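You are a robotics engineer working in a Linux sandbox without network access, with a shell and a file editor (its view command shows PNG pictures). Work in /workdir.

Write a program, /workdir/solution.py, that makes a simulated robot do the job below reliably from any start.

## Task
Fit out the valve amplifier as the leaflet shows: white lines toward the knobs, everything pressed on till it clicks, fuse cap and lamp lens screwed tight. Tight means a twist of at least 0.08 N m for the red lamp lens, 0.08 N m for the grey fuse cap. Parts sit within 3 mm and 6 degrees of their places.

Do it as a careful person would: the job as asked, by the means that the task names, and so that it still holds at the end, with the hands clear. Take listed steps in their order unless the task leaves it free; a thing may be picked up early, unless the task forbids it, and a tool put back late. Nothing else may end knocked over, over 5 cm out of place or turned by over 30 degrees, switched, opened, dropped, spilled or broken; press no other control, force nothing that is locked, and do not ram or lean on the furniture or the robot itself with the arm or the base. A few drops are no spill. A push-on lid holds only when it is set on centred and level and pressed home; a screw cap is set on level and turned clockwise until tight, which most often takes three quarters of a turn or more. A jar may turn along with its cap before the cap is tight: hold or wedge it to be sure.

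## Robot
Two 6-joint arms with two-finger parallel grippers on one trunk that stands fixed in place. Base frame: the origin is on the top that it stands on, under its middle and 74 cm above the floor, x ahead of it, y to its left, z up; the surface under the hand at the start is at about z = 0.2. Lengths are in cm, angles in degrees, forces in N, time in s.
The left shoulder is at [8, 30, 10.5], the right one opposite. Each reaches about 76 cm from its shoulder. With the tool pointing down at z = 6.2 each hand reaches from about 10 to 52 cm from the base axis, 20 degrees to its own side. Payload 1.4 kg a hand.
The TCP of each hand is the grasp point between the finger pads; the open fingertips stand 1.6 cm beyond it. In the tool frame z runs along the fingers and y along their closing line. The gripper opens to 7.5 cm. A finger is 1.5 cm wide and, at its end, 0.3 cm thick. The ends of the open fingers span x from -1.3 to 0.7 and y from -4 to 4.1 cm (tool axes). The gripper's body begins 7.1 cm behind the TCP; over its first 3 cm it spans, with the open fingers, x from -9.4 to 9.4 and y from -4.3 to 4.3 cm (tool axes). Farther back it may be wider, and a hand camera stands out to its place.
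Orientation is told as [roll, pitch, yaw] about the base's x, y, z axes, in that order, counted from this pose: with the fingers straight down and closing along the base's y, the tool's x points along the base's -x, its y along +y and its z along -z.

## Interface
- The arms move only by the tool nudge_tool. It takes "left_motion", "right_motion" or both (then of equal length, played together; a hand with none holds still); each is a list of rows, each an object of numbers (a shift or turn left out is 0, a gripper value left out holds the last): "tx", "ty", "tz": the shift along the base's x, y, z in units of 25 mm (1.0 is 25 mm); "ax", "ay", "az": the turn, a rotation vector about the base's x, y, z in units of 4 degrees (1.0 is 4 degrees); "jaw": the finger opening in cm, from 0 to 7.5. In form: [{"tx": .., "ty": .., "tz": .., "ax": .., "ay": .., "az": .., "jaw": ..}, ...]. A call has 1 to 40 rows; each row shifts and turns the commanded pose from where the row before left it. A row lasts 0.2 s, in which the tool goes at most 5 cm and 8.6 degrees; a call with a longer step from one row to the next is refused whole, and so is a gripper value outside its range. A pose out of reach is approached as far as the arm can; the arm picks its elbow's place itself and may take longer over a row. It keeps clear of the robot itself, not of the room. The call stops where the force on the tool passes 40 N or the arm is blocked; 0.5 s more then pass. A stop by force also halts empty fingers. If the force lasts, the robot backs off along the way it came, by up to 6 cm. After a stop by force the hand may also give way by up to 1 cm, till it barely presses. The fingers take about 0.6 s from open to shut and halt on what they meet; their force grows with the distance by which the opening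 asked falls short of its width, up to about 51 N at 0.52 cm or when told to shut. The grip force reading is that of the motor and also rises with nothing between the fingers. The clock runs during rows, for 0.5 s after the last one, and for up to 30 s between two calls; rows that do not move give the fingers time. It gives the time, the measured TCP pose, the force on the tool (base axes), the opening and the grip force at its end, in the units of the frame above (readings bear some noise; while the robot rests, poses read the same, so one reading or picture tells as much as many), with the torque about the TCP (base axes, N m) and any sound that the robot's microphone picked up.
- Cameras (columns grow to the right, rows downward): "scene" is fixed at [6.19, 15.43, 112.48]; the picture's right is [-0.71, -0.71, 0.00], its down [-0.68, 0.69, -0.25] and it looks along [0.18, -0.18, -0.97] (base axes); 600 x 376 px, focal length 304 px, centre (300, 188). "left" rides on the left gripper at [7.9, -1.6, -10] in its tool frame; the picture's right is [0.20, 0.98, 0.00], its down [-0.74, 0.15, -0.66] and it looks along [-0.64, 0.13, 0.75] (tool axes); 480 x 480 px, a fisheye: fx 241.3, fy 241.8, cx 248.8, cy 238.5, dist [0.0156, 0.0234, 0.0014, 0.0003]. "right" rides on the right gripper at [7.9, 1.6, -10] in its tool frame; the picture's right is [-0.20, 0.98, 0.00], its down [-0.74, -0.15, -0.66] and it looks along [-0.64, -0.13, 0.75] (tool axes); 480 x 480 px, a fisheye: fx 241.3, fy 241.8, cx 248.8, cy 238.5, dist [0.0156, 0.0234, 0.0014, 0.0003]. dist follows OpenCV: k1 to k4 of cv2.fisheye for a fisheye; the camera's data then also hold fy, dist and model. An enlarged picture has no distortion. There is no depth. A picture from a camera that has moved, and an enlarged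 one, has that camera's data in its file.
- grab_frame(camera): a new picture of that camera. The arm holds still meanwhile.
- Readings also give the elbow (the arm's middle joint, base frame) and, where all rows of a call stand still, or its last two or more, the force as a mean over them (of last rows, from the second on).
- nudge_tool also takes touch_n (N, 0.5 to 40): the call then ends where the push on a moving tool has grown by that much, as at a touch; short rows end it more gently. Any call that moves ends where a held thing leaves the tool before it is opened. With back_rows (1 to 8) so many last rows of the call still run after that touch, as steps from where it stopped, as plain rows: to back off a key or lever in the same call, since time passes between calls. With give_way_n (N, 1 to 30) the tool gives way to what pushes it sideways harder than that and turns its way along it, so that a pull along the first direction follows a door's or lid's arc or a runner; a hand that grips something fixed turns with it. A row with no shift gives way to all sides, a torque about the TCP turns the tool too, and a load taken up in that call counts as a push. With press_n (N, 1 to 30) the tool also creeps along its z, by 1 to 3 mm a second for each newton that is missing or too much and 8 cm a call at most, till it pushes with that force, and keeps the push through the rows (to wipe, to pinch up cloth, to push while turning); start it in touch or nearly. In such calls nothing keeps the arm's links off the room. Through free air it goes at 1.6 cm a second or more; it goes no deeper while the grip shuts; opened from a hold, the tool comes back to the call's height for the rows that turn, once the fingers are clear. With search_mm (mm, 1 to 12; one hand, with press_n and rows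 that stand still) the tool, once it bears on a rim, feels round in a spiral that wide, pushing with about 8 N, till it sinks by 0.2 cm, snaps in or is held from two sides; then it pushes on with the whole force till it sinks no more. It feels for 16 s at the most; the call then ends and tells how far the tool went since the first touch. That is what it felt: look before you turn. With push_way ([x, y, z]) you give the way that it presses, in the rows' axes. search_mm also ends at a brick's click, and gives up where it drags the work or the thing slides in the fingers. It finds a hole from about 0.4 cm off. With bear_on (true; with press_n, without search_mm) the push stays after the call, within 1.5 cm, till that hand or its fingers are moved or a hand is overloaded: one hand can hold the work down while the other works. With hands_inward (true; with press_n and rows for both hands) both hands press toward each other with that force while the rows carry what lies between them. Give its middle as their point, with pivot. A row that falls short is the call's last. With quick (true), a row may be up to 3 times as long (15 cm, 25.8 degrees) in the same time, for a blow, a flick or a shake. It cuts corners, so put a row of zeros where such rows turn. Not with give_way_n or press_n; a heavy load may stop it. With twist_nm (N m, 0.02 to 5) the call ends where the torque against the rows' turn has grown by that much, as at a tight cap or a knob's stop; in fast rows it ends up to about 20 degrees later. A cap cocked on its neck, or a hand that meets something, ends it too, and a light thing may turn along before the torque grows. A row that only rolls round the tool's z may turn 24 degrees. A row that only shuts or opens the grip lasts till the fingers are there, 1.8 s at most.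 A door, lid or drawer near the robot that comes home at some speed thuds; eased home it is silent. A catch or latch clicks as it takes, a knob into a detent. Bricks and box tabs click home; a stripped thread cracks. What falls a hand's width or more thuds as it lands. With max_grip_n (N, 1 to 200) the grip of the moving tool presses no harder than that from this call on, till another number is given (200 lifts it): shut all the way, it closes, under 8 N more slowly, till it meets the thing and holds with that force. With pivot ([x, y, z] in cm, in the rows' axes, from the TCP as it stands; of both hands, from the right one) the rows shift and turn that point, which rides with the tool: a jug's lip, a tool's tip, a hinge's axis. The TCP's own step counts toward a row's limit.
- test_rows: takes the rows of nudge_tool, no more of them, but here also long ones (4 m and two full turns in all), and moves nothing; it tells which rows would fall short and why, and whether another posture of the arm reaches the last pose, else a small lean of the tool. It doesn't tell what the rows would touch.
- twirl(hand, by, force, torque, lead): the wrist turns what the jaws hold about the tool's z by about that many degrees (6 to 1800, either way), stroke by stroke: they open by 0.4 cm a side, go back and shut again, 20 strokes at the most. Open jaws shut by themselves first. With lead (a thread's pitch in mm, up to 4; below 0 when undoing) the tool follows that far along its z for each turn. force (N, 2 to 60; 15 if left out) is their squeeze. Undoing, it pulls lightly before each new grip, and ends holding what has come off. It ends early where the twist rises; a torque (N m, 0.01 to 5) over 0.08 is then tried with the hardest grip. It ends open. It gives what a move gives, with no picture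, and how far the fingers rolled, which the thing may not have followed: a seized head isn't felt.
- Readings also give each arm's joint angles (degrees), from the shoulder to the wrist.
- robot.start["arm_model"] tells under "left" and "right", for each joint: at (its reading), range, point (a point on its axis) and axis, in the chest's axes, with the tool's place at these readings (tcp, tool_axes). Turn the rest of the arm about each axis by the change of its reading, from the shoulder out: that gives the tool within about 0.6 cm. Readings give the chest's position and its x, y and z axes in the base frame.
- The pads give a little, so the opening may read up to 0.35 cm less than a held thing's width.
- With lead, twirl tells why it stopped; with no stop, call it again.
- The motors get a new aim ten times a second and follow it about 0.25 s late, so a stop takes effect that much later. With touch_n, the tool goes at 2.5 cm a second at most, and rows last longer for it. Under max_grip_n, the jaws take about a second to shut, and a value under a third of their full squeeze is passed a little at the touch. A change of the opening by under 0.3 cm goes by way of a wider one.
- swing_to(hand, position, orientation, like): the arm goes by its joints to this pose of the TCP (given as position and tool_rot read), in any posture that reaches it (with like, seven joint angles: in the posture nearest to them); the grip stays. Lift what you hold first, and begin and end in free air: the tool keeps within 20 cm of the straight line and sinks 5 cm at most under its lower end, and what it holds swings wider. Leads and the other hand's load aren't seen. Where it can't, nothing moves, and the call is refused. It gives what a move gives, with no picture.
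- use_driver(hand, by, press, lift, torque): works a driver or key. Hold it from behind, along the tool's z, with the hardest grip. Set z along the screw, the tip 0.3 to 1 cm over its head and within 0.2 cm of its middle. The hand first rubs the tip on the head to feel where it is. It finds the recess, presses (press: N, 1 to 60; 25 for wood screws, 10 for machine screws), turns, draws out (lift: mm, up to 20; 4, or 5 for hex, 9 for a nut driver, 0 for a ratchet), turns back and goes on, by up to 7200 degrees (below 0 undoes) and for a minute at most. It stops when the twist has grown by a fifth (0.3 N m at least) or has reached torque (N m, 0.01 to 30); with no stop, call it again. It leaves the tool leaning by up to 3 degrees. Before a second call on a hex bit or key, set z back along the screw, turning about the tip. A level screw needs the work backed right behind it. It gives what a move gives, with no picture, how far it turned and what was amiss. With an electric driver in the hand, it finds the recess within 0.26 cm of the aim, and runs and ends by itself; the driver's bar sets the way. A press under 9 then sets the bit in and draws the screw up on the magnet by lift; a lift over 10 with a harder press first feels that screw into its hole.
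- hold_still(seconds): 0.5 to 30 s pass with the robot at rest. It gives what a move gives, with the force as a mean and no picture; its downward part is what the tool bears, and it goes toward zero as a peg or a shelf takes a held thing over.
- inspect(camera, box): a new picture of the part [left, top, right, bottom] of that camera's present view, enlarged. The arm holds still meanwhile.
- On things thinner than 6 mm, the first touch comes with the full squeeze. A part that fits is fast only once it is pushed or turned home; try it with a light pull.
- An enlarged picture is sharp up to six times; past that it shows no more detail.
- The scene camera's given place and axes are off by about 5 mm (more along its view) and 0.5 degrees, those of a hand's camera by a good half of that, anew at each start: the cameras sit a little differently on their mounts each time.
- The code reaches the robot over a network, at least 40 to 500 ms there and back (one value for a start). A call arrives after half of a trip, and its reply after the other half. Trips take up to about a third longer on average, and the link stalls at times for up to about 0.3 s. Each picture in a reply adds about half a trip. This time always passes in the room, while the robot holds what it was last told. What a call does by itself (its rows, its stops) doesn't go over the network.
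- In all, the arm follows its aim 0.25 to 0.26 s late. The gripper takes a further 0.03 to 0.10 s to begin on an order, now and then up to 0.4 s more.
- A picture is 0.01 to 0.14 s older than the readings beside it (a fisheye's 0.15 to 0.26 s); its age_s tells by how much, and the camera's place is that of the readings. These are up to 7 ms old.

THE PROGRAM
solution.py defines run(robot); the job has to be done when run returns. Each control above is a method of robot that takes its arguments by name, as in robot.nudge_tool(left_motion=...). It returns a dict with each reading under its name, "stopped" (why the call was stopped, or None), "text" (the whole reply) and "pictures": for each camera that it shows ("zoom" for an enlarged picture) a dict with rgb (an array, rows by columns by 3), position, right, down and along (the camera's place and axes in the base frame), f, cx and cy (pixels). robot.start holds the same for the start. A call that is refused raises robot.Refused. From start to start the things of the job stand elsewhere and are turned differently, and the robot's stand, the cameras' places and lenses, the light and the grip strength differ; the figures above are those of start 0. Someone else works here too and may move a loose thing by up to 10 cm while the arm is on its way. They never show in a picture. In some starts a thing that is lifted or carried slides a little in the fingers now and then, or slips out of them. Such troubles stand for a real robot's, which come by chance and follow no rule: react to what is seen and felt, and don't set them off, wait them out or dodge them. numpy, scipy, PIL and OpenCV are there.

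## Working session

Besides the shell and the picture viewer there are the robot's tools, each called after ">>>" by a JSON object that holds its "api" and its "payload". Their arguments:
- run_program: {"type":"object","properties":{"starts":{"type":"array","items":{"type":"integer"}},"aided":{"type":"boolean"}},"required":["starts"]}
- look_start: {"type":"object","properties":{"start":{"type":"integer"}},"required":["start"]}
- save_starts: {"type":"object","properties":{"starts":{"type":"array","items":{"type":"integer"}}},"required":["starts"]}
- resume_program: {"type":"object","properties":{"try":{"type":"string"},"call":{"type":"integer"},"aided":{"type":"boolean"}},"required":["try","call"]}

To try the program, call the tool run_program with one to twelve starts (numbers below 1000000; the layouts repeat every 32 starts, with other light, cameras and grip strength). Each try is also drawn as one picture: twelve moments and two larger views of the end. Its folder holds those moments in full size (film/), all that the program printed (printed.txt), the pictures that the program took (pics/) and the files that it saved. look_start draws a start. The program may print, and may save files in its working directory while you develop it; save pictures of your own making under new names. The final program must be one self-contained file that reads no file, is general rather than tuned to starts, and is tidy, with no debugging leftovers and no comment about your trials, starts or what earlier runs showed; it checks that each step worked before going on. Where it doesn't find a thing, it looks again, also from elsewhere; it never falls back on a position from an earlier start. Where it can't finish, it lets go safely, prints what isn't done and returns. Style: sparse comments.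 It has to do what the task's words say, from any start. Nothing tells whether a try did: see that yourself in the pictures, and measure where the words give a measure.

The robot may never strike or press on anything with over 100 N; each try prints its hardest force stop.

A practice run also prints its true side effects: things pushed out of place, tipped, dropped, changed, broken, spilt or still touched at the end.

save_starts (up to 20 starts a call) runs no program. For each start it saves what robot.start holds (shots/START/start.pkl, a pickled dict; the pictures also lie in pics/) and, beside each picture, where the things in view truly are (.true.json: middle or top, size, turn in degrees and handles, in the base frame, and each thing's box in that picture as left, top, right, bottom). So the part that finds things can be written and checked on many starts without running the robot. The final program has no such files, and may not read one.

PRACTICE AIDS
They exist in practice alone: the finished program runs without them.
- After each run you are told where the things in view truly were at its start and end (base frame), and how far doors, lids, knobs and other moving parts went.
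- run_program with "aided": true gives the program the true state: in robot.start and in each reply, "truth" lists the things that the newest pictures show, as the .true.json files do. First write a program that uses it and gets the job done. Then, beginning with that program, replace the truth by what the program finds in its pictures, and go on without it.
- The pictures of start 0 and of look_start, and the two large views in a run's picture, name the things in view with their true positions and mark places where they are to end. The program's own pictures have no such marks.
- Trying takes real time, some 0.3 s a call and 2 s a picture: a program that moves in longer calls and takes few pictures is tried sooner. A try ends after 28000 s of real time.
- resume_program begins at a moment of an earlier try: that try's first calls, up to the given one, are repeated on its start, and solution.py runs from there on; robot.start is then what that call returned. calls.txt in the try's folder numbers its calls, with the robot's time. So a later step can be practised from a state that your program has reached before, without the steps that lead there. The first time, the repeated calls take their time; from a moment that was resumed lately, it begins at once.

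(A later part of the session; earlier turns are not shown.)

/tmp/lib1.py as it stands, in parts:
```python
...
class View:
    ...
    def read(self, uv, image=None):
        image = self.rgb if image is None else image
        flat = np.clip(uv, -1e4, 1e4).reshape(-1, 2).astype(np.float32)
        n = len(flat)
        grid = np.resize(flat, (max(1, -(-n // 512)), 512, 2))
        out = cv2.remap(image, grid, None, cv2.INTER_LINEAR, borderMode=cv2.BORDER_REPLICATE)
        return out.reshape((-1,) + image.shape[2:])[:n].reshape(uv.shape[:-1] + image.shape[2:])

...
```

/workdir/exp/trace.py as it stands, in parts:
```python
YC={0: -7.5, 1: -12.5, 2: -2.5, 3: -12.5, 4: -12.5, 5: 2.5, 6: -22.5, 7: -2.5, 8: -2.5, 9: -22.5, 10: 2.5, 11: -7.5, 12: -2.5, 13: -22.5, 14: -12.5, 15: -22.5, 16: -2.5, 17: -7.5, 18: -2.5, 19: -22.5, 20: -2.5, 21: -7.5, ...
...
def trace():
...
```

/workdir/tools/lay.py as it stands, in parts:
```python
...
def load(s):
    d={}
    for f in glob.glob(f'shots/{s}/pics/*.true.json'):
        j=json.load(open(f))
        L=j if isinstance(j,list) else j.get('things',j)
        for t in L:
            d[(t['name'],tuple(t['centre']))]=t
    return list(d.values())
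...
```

```bash
cd /workdir; cat src/job.py
```

```text
class Hold:
    """A part in a hand, and its pose in the tool frame."""

    def __init__(self, arm, part, T):
        self.arm, self.part, self.width = arm, part, arm.gap
        self.update(T)

    def update(self, T):
        self.held = inv(self.arm.tool) @ T
        balls = self.part.kind.balls
        self.arm.load = np.c_[apply(self.held, balls[:, :3]), balls[:, 3]]

    @property
    def T(self):
        return self.arm.tool @ self.held

    def tool_for(self, T):
        return T @ inv(self.held)

    def line_up(self, T, slack):
        return self.arm.home_in(self.tool_for(T), self.held[:3, 3], slack)

    def measure(self, views):
        """Finds how the part sits in the fingers; tells whether its white line showed."""
        kind, pads, best = self.part.kind, self.arm.tool @ pose(p=PAD), (None, -1)
        starts = [(self.T, 1, 1.0), (self.T, 2.5, 0.5)]
        for swing in (0, 15, -15, 35, -35, 55, -55):
            for slid in (0.12, 0.22, 0, -0.12):
                guess = pads @ pose(spin(1, swing)) @ inv(pads) @ backed(self.T, slid * kind.length)
                starts.append((guess, 1.5, 0.35 if swing else 0.52))
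        for guess, wide, enough in starts:
            if best[1] < enough:
                pad, known = inv(guess) @ pads, near(pads, 0.3 * wide, 3.3 * wide)
                fit = align(kind.shape, views, guess, lambda T: known(T @ pad), (0.8 * wide, 0.3 * wide, 0.25, 0.1), 0.1)
                best = fit if fit[1] > best[1] + 0.035 else best
        T, _, shifts = best
        T, lined = self.part.find_line([settled(*each) for each in zip(views, shifts)], T)
        self.update(T)
        return lined


class Job(Scout):
    """Fits the parts one after another."""

    hold = None

    def grip(self, arm, part, T, width):
        """Shuts the fingers on a part that is at the pose T; they square and centre it."""
        arm.wait(4, 0, max_grip_n=200)
        if not 0.7 * width[0] - 0.1 < arm.gap < width[1] + 0.25:
            return None
        pads = arm.tool @ pose(p=PAD)
        held = inv(pads) @ T
        held = pose(rot(np.degrees(np.cross(held[:3, 2], unit(held[:3, 2] * (1, 0, 1)))))) @ held
        held[1, 3] = 0
        return Hold(arm, part, pads @ held)

    def pick(self, part, arm, G, jaw):
        kind = part.kind
        part.tried.append(part.T @ G)
        self.reach(arm, arm.joints_for(backed(part.T @ G, kind.standoff))[0], jaw)
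        arm.wait()
        view = self.look(arm, part.middle, 0.45 * kind.length + 2)
        view.doubt = 0.5
        proof, T, shifts = prove(kind, part.T, [view], at_rest(kind, part.T, 0.05, 0.05, 0.5), 1.5)
        if proof < GONE and in_view(kind, part.T, view) > 0.4 and np.linalg.norm(part.middle - part.missed) > 0.8:
            part.missed = part.middle
            raise Gone(part)
        T = part.T if proof < GONE else pose(p=shifts[0]) @ T
        spare = jaw / 2 - kind.radius
        if arm.home_in(backed(T @ G, kind.standoff), PAD, (0.4 * spare, 0.6, 3, 3), 6) > 5:
            raise Snag("the %s hand does not come over the %s" % (arm.hand, kind.name))
        arm.vet(arm.lead(np.r_[arm.line(arm.tool, T @ G, 0.8), arm.line(T @ G, raised(T @ G, 3.0), 0.6)]))
        self.way_out = arm, arm.tool
        arm.glide(T @ G, min(0.8, spare))
        arm.anchor()
        if arm.home_in(T @ G, PAD, (0.12, 0.15, 2, 2.5), 8) > 9:
            raise Snag("the %s hand does not get to the %s" % (arm.hand, kind.name))
        self.hold = self.grip(arm, part, T, (2 * min(kind.radius, 1.4), 2 * kind.radius))
        if not self.hold:
            arm.wait(3, jaw)
            raise Gone(part)
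        seat, berth = part.T, part.berth
        part.T, part.berth, self.way_out = None, None, None
        if not self.lift(3.0, (10, 14, 18) if berth and berth.hold == "click" else (0, 4, 8)):
            self.let_go(jaw, berth, seat)
            raise (Stuck if len(part.tried) > 5 else Snag)("the %s does not come up" % kind.name)
        part.tried.pop()

    def lift(self, height, pulls=(0, 4, 8)):
        """Raises the held part as far as the joints allow, pulling ever harder; tells whether it came."""
        arm = self.hold.arm
        goal = raised(arm.tool, height)
        for pull in pulls:
            q = arm.line(arm.tool, goal, 0.6, beyond=8)
            arm.follow(arm.lead(q) + arm.yielding(PAD, pull * UP))
            arm.anchor()
            if arm.tool[2, 3] > goal[2, 3] - min(1.5, 0.6 * height) or arm.gap < self.hold.width / 2:
                return True
        return False

    def let_go(self, jaw, berth=None, seat=None):
        hold, arm = self.hold, self.hold.arm
        hold.part.T, hold.part.berth = seat if berth else grounded(hold.part.kind, hold.T), berth
        arm.wait(3, jaw)
        arm.load, self.hold = NO_LOAD, None
        self.way_out = arm, backed(arm.tool, hold.part.kind.standoff - 0.5)
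        self.withdraw()

    def withdraw(self):
        """Takes the open fingers off a part, if they are about one."""
        if self.way_out:
            (arm, T), self.way_out = self.way_out, None
            arm.anchor()
            arm.glide(T, 0.8)

    def review(self):
        """Looks at the held part with the hand's own camera; tells whether it points as was thought."""
        hold, before, length = self.hold, self.hold.held, self.hold.part.kind.length
        hold.arm.wait()
        hold.measure([self.look(hold.arm, apply(hold.T, length / 2 * UP), 0.45 * length + 2)])
        return before[:3, 2] @ hold.held[:3, 2] > 0.998

    def put_down(self, rests):
        hold, arm, kind = self.hold, self.hold.arm, self.hold.part.kind
        for _ in range(2):
            cost, T = self.plan_rest(arm, hold.part, inv(hold.held), rests)
            if cost == np.inf:
                raise Snag("no place to put the %s down" % kind.name)
            self.reach(arm, arm.joints_for(raised(T, 3.0))[0])
            if self.review():
                break
        arm.home_in(raised(T, 3.0), PAD, (0.6, 1.0, 1.2, 4), 8)
        arm.glide(raised(T, -0.5), 0.35)
        arm.relax()
        self.let_go(2 * kind.radius + 1.6)

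    def aimed_views(self, berth, views):
        """Adds to the views of the held part one of the other hand, and sets each right by the berth's mark."""
        hold, arm = self.hold, self.hold.arm
        kind, other, T = hold.part.kind, self.other(arm), hold.T
        stem = berth.place + np.arange(8)[:, None] * UP
        screens = [s for s in self.things() if s.distance(stem).min() > 0.2]
        tip = berth.T[:3, 3] + berth.entry * UP
        if not views:
            views.append(self.look(arm, apply(T, (0.35 * min(kind.length, 8) - 0.5) * UP), 0.3 * min(kind.length, 8) + 2.2))
        sides = spin(2, np.flatnonzero(hold.part.unseen)[::6])[:, :, 0] @ T[:3, :3].T

        def dislike(way):
            level = unit(way * (1, 1, 0))
            cost = 3 * np.abs(way[:, 2] - 0.5) + 5 * (level @ unit((views[-1].eye - tip) * (1, 1, 0))) ** 2
            if len(sides):
                cost -= 5 * len(views) * (level @ sides.T > 0.6).mean(1)
            elif kind.line and unit((views[0].eye - tip) * (1, 1, 0)) @ T[:3, 0] < 0.55:
                cost += 3 * (level @ T[:3, 0] < 0.55)
            return cost
        watcher, q = self.viewpoint([other], np.array([tip, tip + min(kind.length, 3) * UP]), dislike, screens)
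        if watcher:
            self.go(other, q)
            other.wait()
            views.append(self.look(other, apply(T, 0.3 * kind.length * UP), 0.35 * kind.length + 2.5))
        for view in views:
            if view.doubt > 0.25:
                own = view.screens[len(self.fixed):] + screens
                view.screens, view.doubt, mark = own + hold.part.solids(T), 0.001, pose(p=berth.place)
                aside, reach = (0.15, 0.6) if berth.kind else (0.4, 1.0)
                seen, share, _ = align(berth.mark, [view], mark, near(mark, (aside, aside, 0.15), 0.01), (reach, 0.3, 0.1), 0.1)
                view.screens, view.doubt = own, 0.2
                if share > 0.4:
                    view.T, view.doubt = pose(p=berth.place - seen[:3, 3]) @ view.T, 0.02
        return views

    def plan_seat(self):
        """Where to set the held part, its own berth or a hole of the rack, and the pose; None if it is held too awkwardly."""
        hold, best = self.hold, (np.inf, None, None)
        detour = np.abs(wrap(TURNS - heading(hold.T))) / 300
        for berth, onward in hold.part.seats.items():
            onward = onward + detour + 0.5 * (np.linalg.norm((hold.T - berth.T)[:2, 3]) > 2)
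            if onward.min() < best[0]:
                seats = turned(berth.T, TURNS)
                cost = self.place_costs(hold.arm, hold.part, berth, hold.tool_for(seats)) + onward
                if cost.min() < best[0]:
                    best = cost.min(), berth, seats[cost.argmin()]
        return best[1:]

    def offer(self):
        """Brings the held part just over its seat, by sight; gives what plan_seat gives."""
        hold, arm, part = self.hold, self.hold.arm, self.hold.part
        berth, seat = self.plan_seat()
        for _ in range(7):
            if not berth:
                return None, None
            miss = difference(hold.T, raised(seat, berth.entry + 0.7))
            if np.linalg.norm(miss[:3]) > 2 or np.linalg.norm(miss[3:]) > 12:
                if self.room(arm, arm.q[None])[0] < 1:
                    self.lift(1.0)
                self.reach(arm, arm.joints_for(hold.tool_for(raised(seat, berth.entry + 1.5)))[0])
            hold.line_up(raised(seat, berth.entry + 0.7), (0.2, 0.2, 2, 2))
            views, before, guessed = [], hold.T, part.unseen.any()
            lined = hold.measure(self.aimed_views(berth, views))
            if berth.kind and not lined or sum(view.doubt < 0.1 for view in views) < (1 if berth.kind else 2):
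                hold.measure(self.aimed_views(berth, views))
            change = difference(before, hold.T)
            steady = np.linalg.norm(change[:3]) < 0.5 and np.linalg.norm(change[3:5]) < 6
            if steady and berth.kind and abs(change[5]) < 6 and not part.unseen.any():
                return berth, seat
            if steady and not berth.kind and guessed == part.unseen.any():
                return berth, pose(frame(UP, spin(2, change[5]) @ seat[:3, 0]), seat[:3, 3])
            berth, seat = self.plan_seat()
        raise Snag("the %s does not come into line" % part.kind.name)

    def press(self, berth, seat):
        """Sets the held part in and presses it home; tells whether it went."""
        hold, arm = self.hold, self.hold.arm
        foot, clicks = hold.held[:3, 3], arm.clicks

        def height():
            return hold.T[2, 3] - seat[2, 3]
        for rim in berth.rims:
            if height() > rim + 2:
                arm.glide(hold.tool_for(raised(seat, rim + 0.6)), 0.5)
            slack = (0.1, 0.25, 1.5, 5) if berth.kind is CAN else (0.05, 0.2, 1.5, 1.3 if berth.mark is SOCKET else 5)
            hold.line_up(raised(seat, rim + 0.45), slack)
            arm.dip(foot, height() - rim + (1.0 if rim > 4 else 0.55))
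        snaps = berth.hold == "click"
        for force in (2, 3, 4, 6, 8, 10, 12, 14) if snaps else (2, 3, 4, 4.2, 4.4, 4.6, 4.8, 5):
            before = height()
            if arm.clicks > clicks or not snaps and before < 0.05:
                break
            if not arm.push(hold.tool_for(raised(seat, max(before - 0.3, -0.5))), foot, -force * UP):
                raise Snag("the %s arm was stopped" % arm.hand)
            if force > 4 and height() > before - 0.08 and (not snaps or height() > rim - (0.15 if berth.kind is CAN else 0.45)):
                break
        if not berth.kind and height() > 0.3:
            arm.feel_about()
        arm.relax()
        return arm.clicks > clicks if snaps else height() < 0.35

    def insert(self):
        """Sets the held part in its berth or in the rack, or else puts it down to be grasped anew."""
        hold, arm, part = self.hold, self.hold.arm, self.hold.part
        for _ in range(4):
            berth, seat = self.offer()
            if not berth:
                return self.put_down(self.rests(part, ALL_PLACES))
            if self.press(berth, seat):
                break
            part.tried.append(hold.tool_for(seat))
            if not self.lift(seat[2, 3] + berth.entry + 1.2 - hold.T[2, 3], (0, 4, 8, 14)):
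                self.let_go(2 * part.kind.radius + 1.3, berth, hold.T)
                raise Snag("the %s has jammed" % part.kind.name)
        else:
            raise Snag("the %s does not go on" % part.kind.name)
        part.fitted = bool(berth.kind) and berth.hold != "screw"
        part.racked.append((berth, heading(seat)))
        self.let_go(2 * part.kind.radius + 1.3, berth, seat)
        part.fitted = part.fitted and self.check(arm, part)

    def check(self, arm, part):
        """Whether the pictures agree that the white line of a part that has clicked home faces the knobs."""
        kind = part.kind
        if not kind.line:
            return True
        arm.wait()
        views = [self.look(each, part.middle, 0.45 * kind.length + 1.5) for each in self.arms
                 if each is arm or each.faces(each.tool[None], part.middle[None]).all()]
        T, _, shifts = align(kind.shape, views, part.T, near(part.T, (0.02, 0.02, 0.1), 0.3), (0.8, 0.3, 0.1), 0.1)
        turn, _ = white_line(kind, [settled(*each) for each in zip(views, shifts)], T)
        if turn is None or not 4.5 < abs(turn) < 20:
            return True
        part.T = part.T @ pose(spin(2, turn))
        return False

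    def screw(self, part):
        """Turns a cap on, stroke by stroke, till it stops the wrist at once twice running."""
        arm, poses = self.plan_strokes(part, part.berth)
        jaw, turn, stops = 2 * part.kind.radius + 1.6, 0, 0
        self.park(self.other(arm))
        self.reach(arm, arm.joints_for(raised(poses[0], 2.0))[0], jaw)
        for _ in range(30):
            T = raised(poses, -0.3 * min(turn / 720, 1))
            q = arm.joints_for(T)[0]
            self.way_out = arm, raised(T[0], 3.0)
            arm.glide(T[0], 0.4)
            arm.home_in(T[0], PAD, (0.12, 0.15, 2, 3), 8)
            arm.wait(4, 0, max_grip_n=200)
            if abs(arm.gap - 2 * part.kind.radius) > 0.35:
                arm.wait(3, jaw)
                raise Snag("the fingers missed the " + part.kind.name) if turn else Gone(part)
            ran = arm.sweep(q, 2.0, twist_nm=0.18 if stops else 0.12)
            at = int(np.abs(q - arm.q).sum(1).argmin())
            turn, stops = turn + 5 * at, 0 if ran else stops + 1 if at <= 3 else 1
            self.way_out = arm, raised(T[at], 3.0)
            arm.wait(2, jaw)
            if stops >= 3 and turn > 360 or stops >= 5:
                part.fitted = True
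                return self.withdraw()
            arm.anchor()
            arm.sweep(np.r_[[arm.q], arm.joints_for(raised(T[at::-1], 0.7))[0]], 0.0)
        raise Snag("the %s does not get tight" % part.kind.name)

    def choose(self, berth):
        """The part to be fitted on a berth next."""
        spare = [part for part in self.parts if part.kind is berth.kind and not part.fitted]
        for _ in range(3):
            if all(part.T is None for part in spare):
                self.search()
        spare = [part for part in spare if part.berth] or [part for part in spare if part.T is not None]
        if not spare:
            raise Stuck("no %s is to be seen" % berth.kind.name)
        for part in spare:
            self.aim_for(part, berth)
        return min(spare, key=lambda each: self.plan(each)[0][0] + 2 * len(each.tried)) if len(spare) > 1 else spare[0]

    def fetch(self, part):
        """Takes a part in hand, or first brings it to a better place."""
        if not part.berth or part.unseen.any():
            self.study(part)
        for daring in (0.5, 1.3):
            for arm in self.arms:
                arm.daring = daring
            (cost, *grasp), rests = self.plan(part)
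            if cost < np.inf:
                break
        else:
            if self.failed(part.kind, part.T) > 2:
                raise Stuck("neither hand can get at the " + part.kind.name)
            self.duds += ((part.kind, part.T),)
            raise Gone(part)
        self.pick(part, *grasp)
        if rests:
            self.put_down(rests)

    def cramped(self, part):
        """Whether a small part stands where the fingers have little or no room."""
        if part.T is None or part.kind.length > 3 or part.rakes > 3:
            return False
        if part.rakes or part.kind is BIG_KNOB or min(np.linalg.norm((part.middle - arm.shoulder)[:2]) for arm in self.arms) > 14:
            return in_gap(part.middle)
        self.aim_for(part, berth_of(part.kind))
        return self.plan_grasp(part)[0] > 20

    def rake(self, part):
        """Slides a small part into the open with the rim of a can."""
        self.set_aside()
        self.study(part)
        trails = self.trails(part)
        can = self.plan_rake(trails)
        if can:
            self.fetch(can)
        part.rakes += not can
        if not self.hold:
            return
        hold, arm = self.hold, self.hold.arm
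        part.rakes += 1
        self.aim_for(can, berth_of(CAN))
        self.review()
        G = turned(np.eye(4), TURNS) @ inv(hold.held)
        cost = np.array([self.trail_costs(can, trail, arm, G) for trail in trails])
        if cost.min() == np.inf:
            raise Snag("the can is held too awkwardly")
        k, turn = np.unravel_index(cost.argmin(), cost.shape)
        self.park(self.other(arm))
        self.slide(trails[k] @ G[turn])
        part.T = pose(p=hold.T[:3, 3])
        self.set_aside()
        raise Gone(part)

    def slide(self, trail):
        """Takes the held can along a trail of tool poses; if it lands on an edge, it is tried a little aside."""
        arm, foot = self.hold.arm, self.hold.held[:3, 3]
        self.reach(arm, arm.joints_for(trail[0])[0])
        for aside in (0, 0.4, -0.4):
            top, within = pose(p=(aside, 0, 0)) @ trail[:2]
            arm.glide(top, 0.5)
            arm.home_in(top, foot, (0.12, 0.3, 2, 5), 8)
            arm.glide(within, 0.3)
            if arm.tool[2, 3] < within[2, 3] + 0.8:
                break
        else:
            trail = trail[:1]
        for T in trail[2:]:
            if not arm.glide(T, 0.4) or arm.home_in(T, foot, (0.4, 0.2, 3, 5), 3) > 8:
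                break
        if arm.tool[2, 3] < trail[-1][2, 3] - 1:
            arm.anchor()
            arm.glide(pose(p=(arm.tool - trail[0])[:3, 3] * (0, 0.8, 0)) @ trail[0], 0.6)

    def recover(self, snag):
        """Gets back to a known state after a step that went wrong."""
        lost, fallen = snag.part if isinstance(snag, Gone) else None, False
        if self.hold:
            hold, arm = self.hold, self.hold.arm
            arm.wait(3)
            if arm.gap < hold.width / 2:
                lost, fallen, hold.part.T = hold.part, True, hold.T
                arm.load, self.hold = NO_LOAD, None
        if lost:
            place, fallen = lost.middle, fallen or bool(lost.berth)
            lost.forget()
        self.withdraw()
        if lost:
            self.search(place, fallen)
        elif self.hold:
            self.park(self.other(self.hold.arm))

    def persist(self, step, done):
        """Repeats a step, recovering from what goes wrong, till it has done its work."""
        snag = None
        for _ in range(24):
            try:
                if snag:
                    self.recover(snag)
                if done():
                    return
                snag = None
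                step()
            except Snag as trouble:
                snag = trouble
        if not done():
            raise Stuck(snag or "too many tries")

    def fit(self, berth):
        part = self.hold.part if self.hold else self.choose(berth)
        if not self.hold and not (part.berth is berth and berth.hold == "screw"):
            self.fetch(part)
        if self.hold:
            self.insert()
        if part.berth is berth and berth.hold == "screw":
            self.screw(part)

    def done(self, berth):
        return any(part.fitted and part.berth is berth for part in self.parts)

    def prepare(self):
        self.stand_clear()
        swings = [(0, 35), (135, 35), (45, 0)]
        while not self.find_chassis():
            if not swings:
                raise Snag("the chassis is not to be seen")
            for arm in self.arms:
                arm.travel([arm.q, swung(arm, *swings[0])])
            swings.pop(0)
        self.find_rack()
        for arm in self.arms[::-1]:
            self.calibrate(arm)
            self.park(arm)
        for place in (None, np.array([GAP, 0, 0]), None):
            if any(part.T is None for part in self.parts):
                self.search(place, fallen=False)
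        for part in self.parts:
            self.persist(lambda: self.rake(part), lambda: not self.cramped(part))
        self.empty_hand()

    def finish(self):
        """Puts down what is still in hand and takes both arms away."""
        for step in [self.withdraw, self.empty_hand, self.release] + [lambda arm=arm: self.park(arm) for arm in self.arms * 3]:
            try:
                step()
            except (Snag, Stuck, self.robot.Refused) as snag:
                print("While clearing away: %s" % snag)

    def empty_hand(self):
        self.persist(self.set_aside, lambda: not self.hold)

    def release(self):
        """Lowers a part that can be taken nowhere till it bears on something, and lets go of it."""
        if self.hold:
            for _ in range(2):
                self.hold.arm.wait(30, press_n=2, push_way=[0, 0, -1])
                self.hold.arm.anchor(0)
            self.let_go(2 * self.hold.part.kind.radius + 1.3)

    def set_aside(self):
        if self.hold:
            self.hold.part.seats = {hole: cost for hole, cost in self.hold.part.seats.items() if not hole.kind}
            self.insert()


def run(robot):
    job = Job(robot)
    try:
        job.prepare()
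        for berth in LEAFLET:
            job.persist(lambda: job.fit(berth), lambda: job.done(berth))
    except (Snag, Stuck, robot.Refused) as snag:
        print("Stopped: %s" % snag)
    job.finish()
    for berth in LEAFLET:
        if not job.done(berth):
            print("Not done: %s on %s" % (berth.kind.name, berth.name))
```

```bash
cd /workdir; cat src/scout.py; cat src/room.py
```

```text
GONE = -0.12  # under this proof a part is taken not to be there


def settled(view, shift):
    """The view with its camera so moved that things no longer appear shifted."""
    view = copy.copy(view)
    view.T = pose(p=-shift) @ view.T
    return view


class Scout(Planner):
    """Finds the loose parts and keeps track of them."""

    duds = ()

    def failed(self, kind, T):
        """How often a part has been looked or reached for in vain about a pose."""
        return sum(overlap(kind, T, *dud) for dud in self.duds if dud[0] is kind)

    def close_up(self, part, T, views):
        """An enlarged picture of a part from a side that the views lack, or None."""
        kind, axis = part.kind, T[:3, 2]
        middle = apply(T, kind.length / 2 * UP)
        points = apply(T, np.outer((0.3, 0.6), kind.length * UP))
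        sides = spin(2, np.flatnonzero(part.unseen)[::6])[:, :, 0] @ T[:3, :3].T

        def dislike(way):
            cost = 3 * np.abs(way[:, 2] - (0.6 if axis[2] > 0.9 else 0.85))
            for view in views:
                cost += 6 * np.maximum(way @ unit(view.eye - middle) - 0.75, 0)
            if len(sides) and axis[2] > 0.9:
                cost -= 5 * (unit(way * (1, 1, 0)) @ sides.T > 0.6).mean(1)
            return cost
        arm, q = self.viewpoint(self.arms, points, dislike, [s for s in self.things(part) if s.distance(points).min() > 0])
        if arm is None:
            return None
        self.reach(arm, q)
        arm.wait()
        return self.look(arm, middle, 0.55 * kind.length + 2 + 2 * (part.T is None and axis[2] < 0.9))

    def identify(self, views, cells, fallen):
        """Gives poses to the missing parts that the views show among the cells."""
        def missing(kind):
            return [part for part in self.parts if part.kind is kind and part.T is None]

        def rivals(kind, T):
            return [part for part in self.parts if part.T is not None and overlap(kind, T, part.kind, part.T)]

        def free(kind, T):
            """Whether there is room for a part; what was taken for a small part may be a valve's base."""
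            top = apply(T, kind.balls[None, -1:, :3])
            return (clearance(top, np.zeros(1), [s for s in self.fixed + self.studs if s.high[2] > 5])[0] > -0.1
                    and all(kind.line and part.kind.length < 3 and not part.berth for part in rivals(kind, T)))
        kinds = dict.fromkeys(part.kind for part in self.parts if part.T is None)
        wanted = [(kind, lying) for kind in kinds for lying in (False, True) if fallen or kind is not FUSE and (kind.line or not lying)]
        found = [(kind, *examine(kind, T, views)) for kind, T in propose(wanted, views, cells) if free(kind, T)]
        found += [(FUSE, 0.3, self.fuse_hole)] * (FUSE in kinds)
        found = [(kind, score * 0.4 ** min(self.failed(kind, T), 3), T) for kind, score, T in found if score > 0.015]
        looks = dict.fromkeys(kinds, 4)
        for kind, score, T in sorted(found, key=lambda each: each[0].doubt - each[1]):
            if not (missing(kind) and free(kind, T) and looks[kind]):
                continue
            part, T = missing(kind)[0], grounded(kind, T)
            ousted = rivals(kind, T)
            if score - kind.doubt > 0.33 and not ousted:
                part.T = T
            elif score > (0.1 if ousted else 0.008):
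                part.T = self.verify(part, T, 0.04 if ousted else max(-0.04 * part.searches, GONE))
                if part.T is None:
                    ousted, looks[kind], self.duds = [], looks[kind] - 1, self.duds + ((kind, T),)
                for rival in ousted:
                    rival.forget()

    def verify(self, part, T, least):
        """The pose of a part if near views show it about T with more than the least proof, else None."""
        views, proof, seen = [], least, None
        while len(views) < 2 and least - 0.07 < proof < 0.07:
            view = self.close_up(part, T, views)
            if not view:
                break
            views.append(view)
            proof, seen, _ = scrutinise(part.kind, T, views)
        return seen if proof > least and max(in_view(part.kind, seen, view) for view in views) > 0.35 else None

    def search(self, place=None, fallen=True):
        """Looks for the missing parts: about a place, or all over the bench."""
        cells = work_area()
        cells = cells[apply(inv(self.arms[0].stand), cells)[:, 0] > 1]
        cells = cells[(clearance(cells[:, None], np.zeros(1), self.fixed) > -0.5) & (fallen | (cells[:, 2] < DECK))]
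        if place is not None:
            cells = cells[np.argsort(np.linalg.norm((cells - place)[:, :2], axis=1))[:200]]
        for arm in self.arms:
            self.park(arm)
        self.unknown = [BLANKET]
        try:
            self.identify(self.survey(cells, 9 if place is None else 3), cells, fallen)
        finally:
            self.unknown = []
        for part in self.parts:
            part.searches = part.searches + fallen if part.T is None else 0

    def study(self, part):
        """Takes fresh pictures of a part for its exact pose and its white line."""
        kind, place = part.kind, part.middle
        for arm in self.arms:
            if not (part.berth or in_sight(place[None], self.scene.eye, arm.solids()).all()):
                self.park(arm)
        views = [self.overlook(place, 0.55 * kind.length + 2)]
        views = [view for view in views if view.sees(apply(part.T, kind.balls[:, :3] + kind.radius * part.T[2, :3])).mean() > 0.7]
        enough = views and part.upright and not kind.line and kind is not FUSE
        proof = 0.0
        for look in range(3):
            view = None if enough and not look else self.close_up(part, part.T, views)
            views += [view] if view else []
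            if not views:
                return
            proof, T, shifts = scrutinise(kind, part.T, views)
            if proof > GONE:
                unseen = part.unseen.sum()
                part.T, lined = part.find_line([settled(*each) for each in zip(views, shifts)], T)
                if lined or not part.upright or not 70 < part.unseen.sum() < unseen - 20:
                    return
            elif look:
                break
        if proof <= GONE:
            raise Gone(part)


def behind(p, d, low, high, radius):
    """Whether the stretches from p to p + d (3, ...) pass through a cylinder about the z axis."""
    dz = np.where(np.abs(d[2]) < 1e-6, 1e-6, d[2])
    a, b = (low - p[2]) / dz, (high - p[2]) / dz
    first, last = np.maximum(np.minimum(a, b), 0), np.minimum(np.maximum(a, b), 1)
    t = np.clip(-(p[0] * d[0] + p[1] * d[1]) / (d[0] ** 2 + d[1] ** 2 + 1e-9), first, last)
    return (first < last) & ((p[0] + t * d[0]) ** 2 + (p[1] + t * d[1]) ** 2 < radius ** 2)


class Solid:
    """A box, or with one radius a cylinder about its z axis."""

    def __init__(self, T, half):
        self.T, self.half = T.astype(np.float32), np.array(half, np.float32)
        reach = np.abs(T[:3, :3]) @ self.half[[0, -2, -1]]
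        self.low, self.high = T[:3, 3] - reach, T[:3, 3] + reach

    def distance(self, P):
        p = np.abs((P - self.T[:3, 3]) @ self.T[:3, :3]).T
        d = (p if len(self.half) == 3 else np.stack([np.hypot(p[0], p[1]), p[2]])) - self.half[:, None]
        return np.sqrt((np.maximum(d, 0) ** 2).sum(0)) + np.minimum(d.max(0), 0)

    def hides(self, P, eye):
        p = ((P - self.T[:3, 3]) @ self.T[:3, :3]).T
        d = ((eye - self.T[:3, 3]) @ self.T[:3, :3])[:, None] - p
        if len(self.half) == 2:
            return behind(p, d, -self.half[1], self.half[1], self.half[0])
        a, b = ((side * self.half[:, None] - p) / (d + 1e-9) for side in (-1, 1))
        return np.maximum(np.minimum(a, b).max(0), 0) < np.minimum(np.maximum(a, b).min(0), 1)


def in_sight(P, eye, solids):
    ok = np.ones(len(P), bool)
    if len(P):
        low, high = np.minimum(P.min(0), eye), np.maximum(P.max(0), eye)
        for solid in solids:
            if (solid.low < high).all() and (solid.high > low).all():
                ok &= ~solid.hides(P, eye)
    return ok


def box(low, high, T=np.eye(4)):
    low, high = np.array(low, float), np.array(high, float)
    return Solid(T @ pose(p=(low + high) / 2), (high - low) / 2)


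def frame(z, x=(1.0, 0.0, 0.0)):
    """Rotation with the given z axis, its x axis as near to x as can be."""
    z = unit(z)
    y = np.cross(z, x)
    y = unit(y if np.linalg.norm(y) > 1e-3 else np.cross(z, (0.3, 1.0, 0.2)))
    return np.c_[np.cross(y, z), y, z]


def rod(a, b, radius):
    a, b = np.array(a, float), np.array(b, float)
    return Solid(pose(frame(b - a), (a + b) / 2), (radius, np.linalg.norm(b - a) / 2))


def clearance(P, radii, solids, most=6.0):
    """Least distance of each set of balls (N, S, 3) from the solids."""
    P = P.astype(np.float32)
    room = np.full(len(P), most)
    low, high = (P - radii[:, None]).min(1), (P + radii[:, None]).max(1)
    for solid in solids:
        gap = np.maximum(solid.low - high, low - solid.high).max(1)
        near = np.flatnonzero((gap < room) & (room > -1))
        if len(near):
            d = solid.distance(P[near].reshape(-1, 3)).reshape(len(near), -1) - radii
            room[near] = np.minimum(room[near], d.min(1))
    return room


FINGER = np.array([(x, r, z, r) for z, r, xs in (
    (1.4, 0.2, (-0.8, -0.2, 0.4)), (0.7, 0.27, (-1.35, -0.5, 0.35)), (0.0, 0.35, (-2.0, -0.9, 0.25)),
    (-1.0, 0.55, (-2.7, -1.3, 0.1)), (-2.2, 0.8, (-3.5, -1.8, -0.1)), (-3.8, 1.25, (-5.0, -2.8, -0.6)),
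    (-5.6, 1.5, (-8.3, -6.0, -3.4, -0.8))) for x in xs])
PALM = np.array([(x, y, -7.6, 1.7) for x in (-8.2, -5.6, -3.1, -0.5) for y in (-3.1, 0.0, 3.1)]
                + [(-4.4, 0, -11, 3.5), (-4.4, 0, -14, 3.5), (-4.4, 0, -17, 4.6), (-8.5, 0, -10, 1.9)])
BOOM = np.array([(8.5, 1.7, -10.9, 2.1), (5.8, 1.3, -10.8, 1.1), (3.4, 1.0, -10.6, 1.1), (1.0, 0.6, -10.4, 1.1)])


def hand_balls(hand, jaw):
    """Balls (x, y, z, radius) that fill the gripper and its camera, in the tool frame."""
    finger = FINGER + (0, jaw / 2, 0, 0)
    return np.r_[finger, finger * (1, -1, 1, 1), PALM, BOOM * (1, -SIDE[hand], 1, 1)]


def link_balls(joints):
    """Balls along the upper arm and forearm, from the joints that chain() gives."""
    shares = np.array([(0.35, 0.65, 0, 0), (0, 1, 0, 0), (0, 0.75, 0.25, 0), (0, 0.5, 0.5, 0), (0, 0.25, 0.75, 0),
                       (0, 0, 1, 0), (0, 0, 0.5, 0.5)])
    return shares @ joints, np.array([4.5, 7.0, 6.5, 5.5, 5.0, 5.0, 6.0])


def chassis_solids():
    """The chassis and its two transformers."""
    solids = [box((-11.5, -16, 0), (11.5, 16, DECK))]
    for s in (1, -1):
        solids += [box((5.5, 11 * s - 4.2, DECK), (10.5, 11 * s + 4.2, 13.2)), box((4.2, 11 * s - 3.3, DECK), (11.6, 11 * s + 3.3, 12.3))]
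    return solids


def stud_solids():
    """The sockets, shafts, lamp and fuse holder."""
    return ([rod(p - 1.5 * UP, p, 1.65) for p in SOCKETS]
            + [rod(p, p + high * UP, r) for p, high, r in zip(FRONT, (1.5, 1.5, 1.5, 1.45, 2.2), (0.3, 0.3, 0.3, 0.75, 0.75))])


def leaflet_solids(front, left, right):
    slope = spin(1, 34.5)
    middle = np.array([front + 1.3, (left + right) / 2, 7.0]) + slope @ (3.0, 0, 16.5)
    return [box((front, right, 0), (front + 21, left, 7.0)), Solid(pose(slope, middle), (3.2, (left - right) / 2 - 1.2, 17.5))]


def bench_solids():
    """The rack, the leaflet and the neighbouring workplaces."""
    solids = leaflet_solids(15.8, 22.8, -22.8) + leaflet_solids(15.5, 88, 44.6) + leaflet_solids(2.5, -53.5, -90)
    solids.append(box((-12.7, 20, 0), (12.7, 32.4, RACK_TOP)))
    return solids + [box((-12.2, 38.8, 0), (-7.8, 57, 1.6)), rod((-3, 44.5, 0), (-3, 44.5, 1.9), 1.7), box((1, 38.6, 0), (6.3, 56, 1.0)),
                     box((10, 40, 0), (12, 55, 3.0)), box((-12, 57, 0), (11, 76, 5.6)), box((-30, -95, 0), (2, -60, 9))]


def body_solids(stand, wide):
    """The camera's mast and the arms' feet: as they are, or as widely as the robot keeps clear of them."""
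    mast = (((0, 0, 0), (0, 0, 3.5)), 5.0), (((0.5, 0, 0), (-17, 0, 60)), 3.4)
    solids = [rod(*apply(stand, ends), r + 0.8 * wide) for ends, r in mast]
    for side in (1, -1):
        foot = stand @ pose(p=(SHOULDER_X, SHOULDER_Y * side, 0))
        plates = ((4.6, 11.8, 2.6), (4.6, 10, 4.8), (4.6, 7.5, 6.3)) if wide else ((3.6, 10, 1),)
        solids += [box((-x, -y, 0), (x, y, high), foot) for x, y, high in plates]
        solids += [rod(*apply(foot, (low * UP, high * UP)), r) for low, high, r in ((0, 5, 3.6), (5, 14.5, 5 + wide))]
    return solids
```

```bash
cd /workdir; awk -F'[[ ]' '$2>=110 && $2<=178' runs/039_start177/log.txt | cut -c1-220 | head -60; ls runs/039_start177 runs/039_start177/film
```

```text
[112 182s p45]     verify 1 B[9.7 29.5 6.4] proof 0.20 (54/30) sh [.07 .03 -.09]  ERR[.1 .0 -.0] tilt1/0 yaw170
[115 186s p46]     verify 1 cap[14.7 -34.4 1.2] proof 0.23 (72/25) sh [-.01 -.11 .28]  ERR[.1 -.4 -.0] tilt1/0
[118 190s p47]     verify 1 B[-22.2 16.8 2.1]L-42 proof 0.21 (57/25) sh [.02 -.04 -.15]  ERR[-.1 -.0 .1] tilt82/84
[118 190s p47]   FOUND C[-18.4 27.9 4.5]0.00 C[11.6 38.1 1.9]L-540.00 r[-20.8 2.1 4.0]0.00 r[-3.2 37.8 4.0]0.00 can[-12.6 -35.8 4.3]0.00 can[16.4 -27.2 4.3]0.00 B[9.8 29.5 6.4]0.00 B[-22.2 16.8 2.1]L-410.00 T[9.6 22.9 5.
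[118 190s p47] STEP 0 C cpu31 real422
[118 190s p47]  study C[-18.4 27.9 4.5]
[123 205s p49]     study 2 [.02 .11 .02][-.1 -.4 .0] proof 0.36 (64/59) sh [-.00 -.02 .01] [.03 .39 -.06]  ERR[-.0 .1 .1] tilt0/0 yaw27
[123 205s p49]     line True -26.3 unseen 0 yaw1
[123 205s p49]  pick C[-18.4 28.1 4.6] right turn-20 tilt40 h6.4 jaw+2.4 cost 2.9
[127 210s p50]     pick 1 [-.02 .06 .00][.8 .3 .0] proof 0.32 (62/47) sh [-.06 .13 .03]  ERR[-.0 .1 .1] tilt1/0 yaw1
[134 219s p50]   grip 3.38 True
[135 220s p50]   seat rear socket 1[8 3]0 turn-20 tilt40 h6.4
[141 233s p52]     reg [-.01 .01 -.02] 0.62 way [-.7 .4 .6]
[141 233s p52]     reg [-.03 .00 .01] 0.54 way [.3 .6 .7]
[141 233s p52]     measure 2 [.05 -.07 .02][-.2 -.0 .0] 0.68 sh [.00 -.01 .00] [-.00 .01 -.00]  ERR[-.1 .0 .1] tilt1/1 yaw1
[141 233s p52]     line True -0.8 unseen 0 yaw0
[145 239s p52]   TEXT nudge_tool None ['heard: snap']
[146 240s p52]   press True dip:0.55 2:-0.01
[151 244s p54]     check 2 [.00 -.00 -.01][.1 -.2 -.0] 0.50 sh [.04 .03 -.17] [.06 -.06 .08]  ERR[-.0 -.0 .0] tilt0/0 yaw-0
[151 244s p54]   IN C True
[151 244s p54]   SEATED C [-.0 .0 -.0] yaw 0.0 tilt 0 fitted True
[151 244s p54] STEP 1 C cpu36 real499
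[151 244s p54]  study C[11.6 38.1 1.9]L-54
[155 250s p56]     study 2 [.03 -.09 -.12][-.2 -.1 .3] proof 0.25 (58/36) sh [.00 -.01 -.01] [-.02 .09 .05]  ERR[.0 -.1 -.2] tilt90/90
[155 250s p56]     line False -82.0 unseen 232 tilt90/90
[155 250s p56]  pick C[11.6 38.0 1.7]L-54 left turn170 tilt130 h4.9 jaw+2.4 cost 32.2 RELAY
[158 257s p57]     pick 1 [.00 .00 .08][.8 .5 .0] proof 0.35 (75/17) sh [.05 .23 .29]  ERR[.0 -.1 -.1] tilt91/90
[163 263s p57]   grip 3.32 True
[170 278s p58]     measure 1 [.03 -.03 -.05][-.4 -.2 -.3] 0.75 sh [.01 -.04 -.01]  ERR[-.1 -.1 .3] tilt91/91
[170 278s p58]     line False 0.0 unseen 232 tilt91/91
[175 286s p58]  put down C[-16.9 -17.9 2.1]L-60
[175 286s p58]  study C[-16.9 -17.9 2.1]L-60
runs/039_start177:
calls.txt
film
film.png
log.txt
pics
printed.txt
solution.py
state00.pkl
state01.pkl
state02.pkl
state03.pkl
state04.pkl
state05.pkl
state06.pkl
state07.pkl
state08.pkl
state09.pkl
state10.pkl
state11.pkl
state12.pkl
state13.pkl
state14.pkl
views.pkl

runs/039_start177/film:
00_0s.png
01_30s.png
02_87s.png
03_132s.png
04_225s.png
05_360s.png
06_497s.png
07_763s.png
08_892s.png
09_1044s.png
10_1286s.png
11_1497s.png
```

```bash
cd /workdir; ls runs/039_start177/pics | sed -n '50,64p'; grep -i -n "bezel" runs/039_start177/*.txt | head; cat tools/st.py | head -40; ls shots | head -50 | tr '\n' ' '
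```

```text
074_zoom.png
075_zoom.json
075_zoom.png
076_zoom.json
076_zoom.png
077_zoom.json
077_zoom.png
078_zoom.json
078_zoom.png
082_zoom.json
082_zoom.png
083_zoom.json
083_zoom.png
084_zoom.json
084_zoom.png
from pl import *
def state(run,k):
    n=int(run.split('start')[1]);r=R();r.start=pickle.load(open('shots/0/start.pkl','rb'));job=Job(r)
    k,_,A,P,(sc,rack,casts)=pickle.load(open('runs/%s/state%02d.pkl'%(run,k),'rb'));job.scene=unpack(sc);job.unknown=[]
    for arm,d in zip(job.arms,A): arm.__dict__.update(d)
    for p,(T,f,b,u) in zip(job.parts,P): p.T,p.fitted,p.berth,p.unseen=T,f,None if b is None else LEAFLET[b],u
    job.body=body_solids(job.arms[0].stand,False)
    job.fixed=chassis_solids()+[Solid(rack@s.T,s.half) for s in bench_solids()]+job.body
    job.rack=[Berth("the rack",None,RACK_HOLE,place,-1.4,1.4,hold="rest") for place in apply(rack,RACK_HOLES)]
    return job
def lie(p,c,az):
    k=p.kind;R=spin(2,az)@spin(1,90-k.slant);p.T=pose(R,np.r_[c,k.radius-.03*k.slant+.05]-R[:,2]*k.length/2)
0 1 10 100 101 103 104 105 106 107 108 109 11 110 111 112 113 114 115 116 117 118 12 120 13 14 15 16 17 18 19 2 20 21 22 24 25 26 27 28 29 3 30 31 4 5 6 7 8 9 
```

```bash
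cd /workdir; python3 - <<'E'
import json,glob,collections,re
import numpy as np
src=open('exp/trace.py').read()
print(re.findall(r'YC.*',src)[:3])
for s in (17,1,3):
    for f in sorted(glob.glob('shots/%d/pics/*scene*.true.json'%s)):
        d=json.load(open(f))
        items=d if isinstance(d,list) else d.get('things',d)
        for it in items:
            if 'drv' in json.dumps(it): print(s,json.dumps(it)[:200])
E
```

```text
['YC={0: -7.5, 1: -12.5, 2: -2.5, 3: -12.5, 4: -12.5, 5: 2.5, 6: -22.5, 7: -2.5, 8: -2.5, 9: -22.5, 10: 2.5, 11: -7.5, 12: -2.5, 13: -22.5, 14: -12.5, 15: -22.5, 16: -2.5, 17: -7.5, 18: -2.5, 19: -22.5, 20: -2.5, 21: -7.5, 22: -32.5, 23:0, 24: 2.5, 25: -2.5, 26: -12.5, 27: -22.5, 28: -7.5, 29: -2.5, 30: -12.5, 31: -12.5}', "YC[DEV['start']%32],0]);t=min(L,key=lambda t:np.linalg.norm(t['centre']-o-c))", "YC[DEV['start']%32],0]-apply(berth.T,(0,0,berth.kind.length/2))"]
```

```bash
cd /workdir; ls shots/17 shots/17/pics; python3 - <<'E'
import json,glob,collections,re
import numpy as np
exec(re.findall(r'YC=.*',open('exp/trace.py').read())[0])
for s in range(32):
    seen={}
    for f in sorted(glob.glob('shots/%d/**/*.true.json'%s,recursive=True)):
        d=json.load(open(f))
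        items=d if isinstance(d,list) else d.get('things',d)
        for it in items:
            seen[it['name']]=it
    if s in(17,):
        for n,it in seen.items():
            if 'drv' in n: print(s,json.dumps(it)[:250])
    for n,it in seen.items():
        if 'bezel' in n: print(s,n,np.round(np.array(it['centre'])-[35,YC[s],0],1),it.get('size'),it.get('turn'))
E
```

```text
shots/17:
pics
start.pkl

shots/17/pics:
000_left.json
000_left.png
000_left.true.json
000_right.json
000_right.png
000_right.true.json
000_scene.json
000_scene.png
000_scene.true.json
11 front bezel [11.  47.   1.6] [14.0, 1.0, 2.8] None
13 front bezel [11.  47.   1.6] [14.0, 1.0, 2.8] None
19 front bezel [11.  47.   1.6] [14.0, 1.0, 2.8] None
26 front bezel [11.  47.   1.6] [14.0, 1.0, 2.8] None
30 front bezel [11.  47.   1.6] [14.0, 1.0, 2.8] None
31 front bezel [11.  47.   1.6] [14.0, 1.0, 2.8] None
```

```bash
cd /workdir; python3 - <<'E'
import json,glob,collections,re
import numpy as np
exec(re.findall(r'YC=.*',open('exp/trace.py').read())[0])
allp=collections.defaultdict(list)
for s in range(32):
    seen={}
    for f in sorted(glob.glob('shots/%d/**/*.true.json'%s,recursive=True)):
        d=json.load(open(f))
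        items=d if isinstance(d,list) else d.get('things',d)
        for it in items:
            if 'centre' in it: seen[(it['name'],tuple(np.round(it['centre'])))]=it
    for n,it in seen.items(): allp[n[0]].append((s,tuple(np.round(np.array(it['centre'])-[35,YC[s],0],1)),it))
for n,L in allp.items():
    u=set(p for _,p,_ in L)
    if len(u)<8: print(n,len(L),[tuple(map(float,x)) for x in u],{k:v for k,v in L[0][2].items() if k not in('name','centre','box')})
E
sed -n '155,172p' runs/039_start177/calls.txt | cut -c1-260; ls runs/039_start177/pics | grep -E '^1[5-7].*png'
```

```text
clamp bridge 21 [(4.1, 47.0, 0.6), (4.0, 47.0, 0.6), (3.9, 45.8, 0.6), (4.3, 48.3, 0.6), (3.0, 48.4, 0.6)] {'size': [15.0, 3.8, 0.8], 'yaw': -93.0, 'tilt': 0, 'foot_top_z': [0.2, 1.0]}
white disc clamp 11 [(-3.0, 44.5, 1.0)] {'size': [3.2, 3.2, 1.7], 'yaw': 90.0, 'tilt': 0, 'foot_top_z': [0.2, 1.9]}
black test lead 7 [(-14.9, -42.0, 0.4)] {'corners': [[13.3, -52.7, 0.7], [13.3, -56.3, 0.7], [25.5, -55.7, 0.3], [25.8, -53.0, 0.3]], 'top_z': 0.7}
white cartridge fuse 16 [(-9.6, 23.0, 1.8)] {'size': [0.6, 0.6, 3.2], 'yaw': 90.0, 'tilt': 0, 'foot_top_z': [0.2, 3.4]}
white gear 1 [(-10.0, 47.0, 0.9)] {'size': [3.3, 3.2, 1.4], 'yaw': 90.0, 'tilt': 0, 'foot_top_z': [0.2, 1.6]}
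front bezel 6 [(11.0, 47.0, 1.6)] {'size': [14.0, 1.0, 2.8], 'yaw': -88.0, 'tilt': 0, 'foot_top_z': [0.2, 3.0]}
amplifier chassis 1 [(0.0, 0.0, 6.6)] {'size': [32.0, 23.0, 12.9], 'yaw': -90.0, 'tilt': 0, 'foot_top_z': [0.2, 13.1]}
drive frame 1 [(-0.2, 66.5, 2.9)] {'size': [15.0, 21.4, 5.4], 'yaw': -90.0, 'tilt': 0, 'foot_top_z': [0.2, 5.6]}
yellow gear 1 [(-10.0, 40.7, 0.9)] {'size': [3.7, 3.5, 1.4], 'yaw': 90.0, 'tilt': 0, 'foot_top_z': [0.2, 1.6]}
155 249.8 s inspect
156 256.0 s nudge_tool
157 256.8 s nudge_tool
158 256.9 s inspect
159 258.0 s nudge_tool
160 259.8 s nudge_tool
161 260.8 s nudge_tool
162 261.8 s nudge_tool
163 263.4 s nudge_tool
164 265.2 s nudge_tool
165 270.1 s nudge_tool
166 271.2 s swing_to
167 271.3 s test_rows
168 276.7 s nudge_tool
169 277.5 s nudge_tool
170 277.6 s inspect
171 278.8 s nudge_tool
172 281.4 s nudge_tool
150_zoom.png
163_zoom.png
166_zoom.png
176_zoom.png
177_zoom.png
178_zoom.png
```

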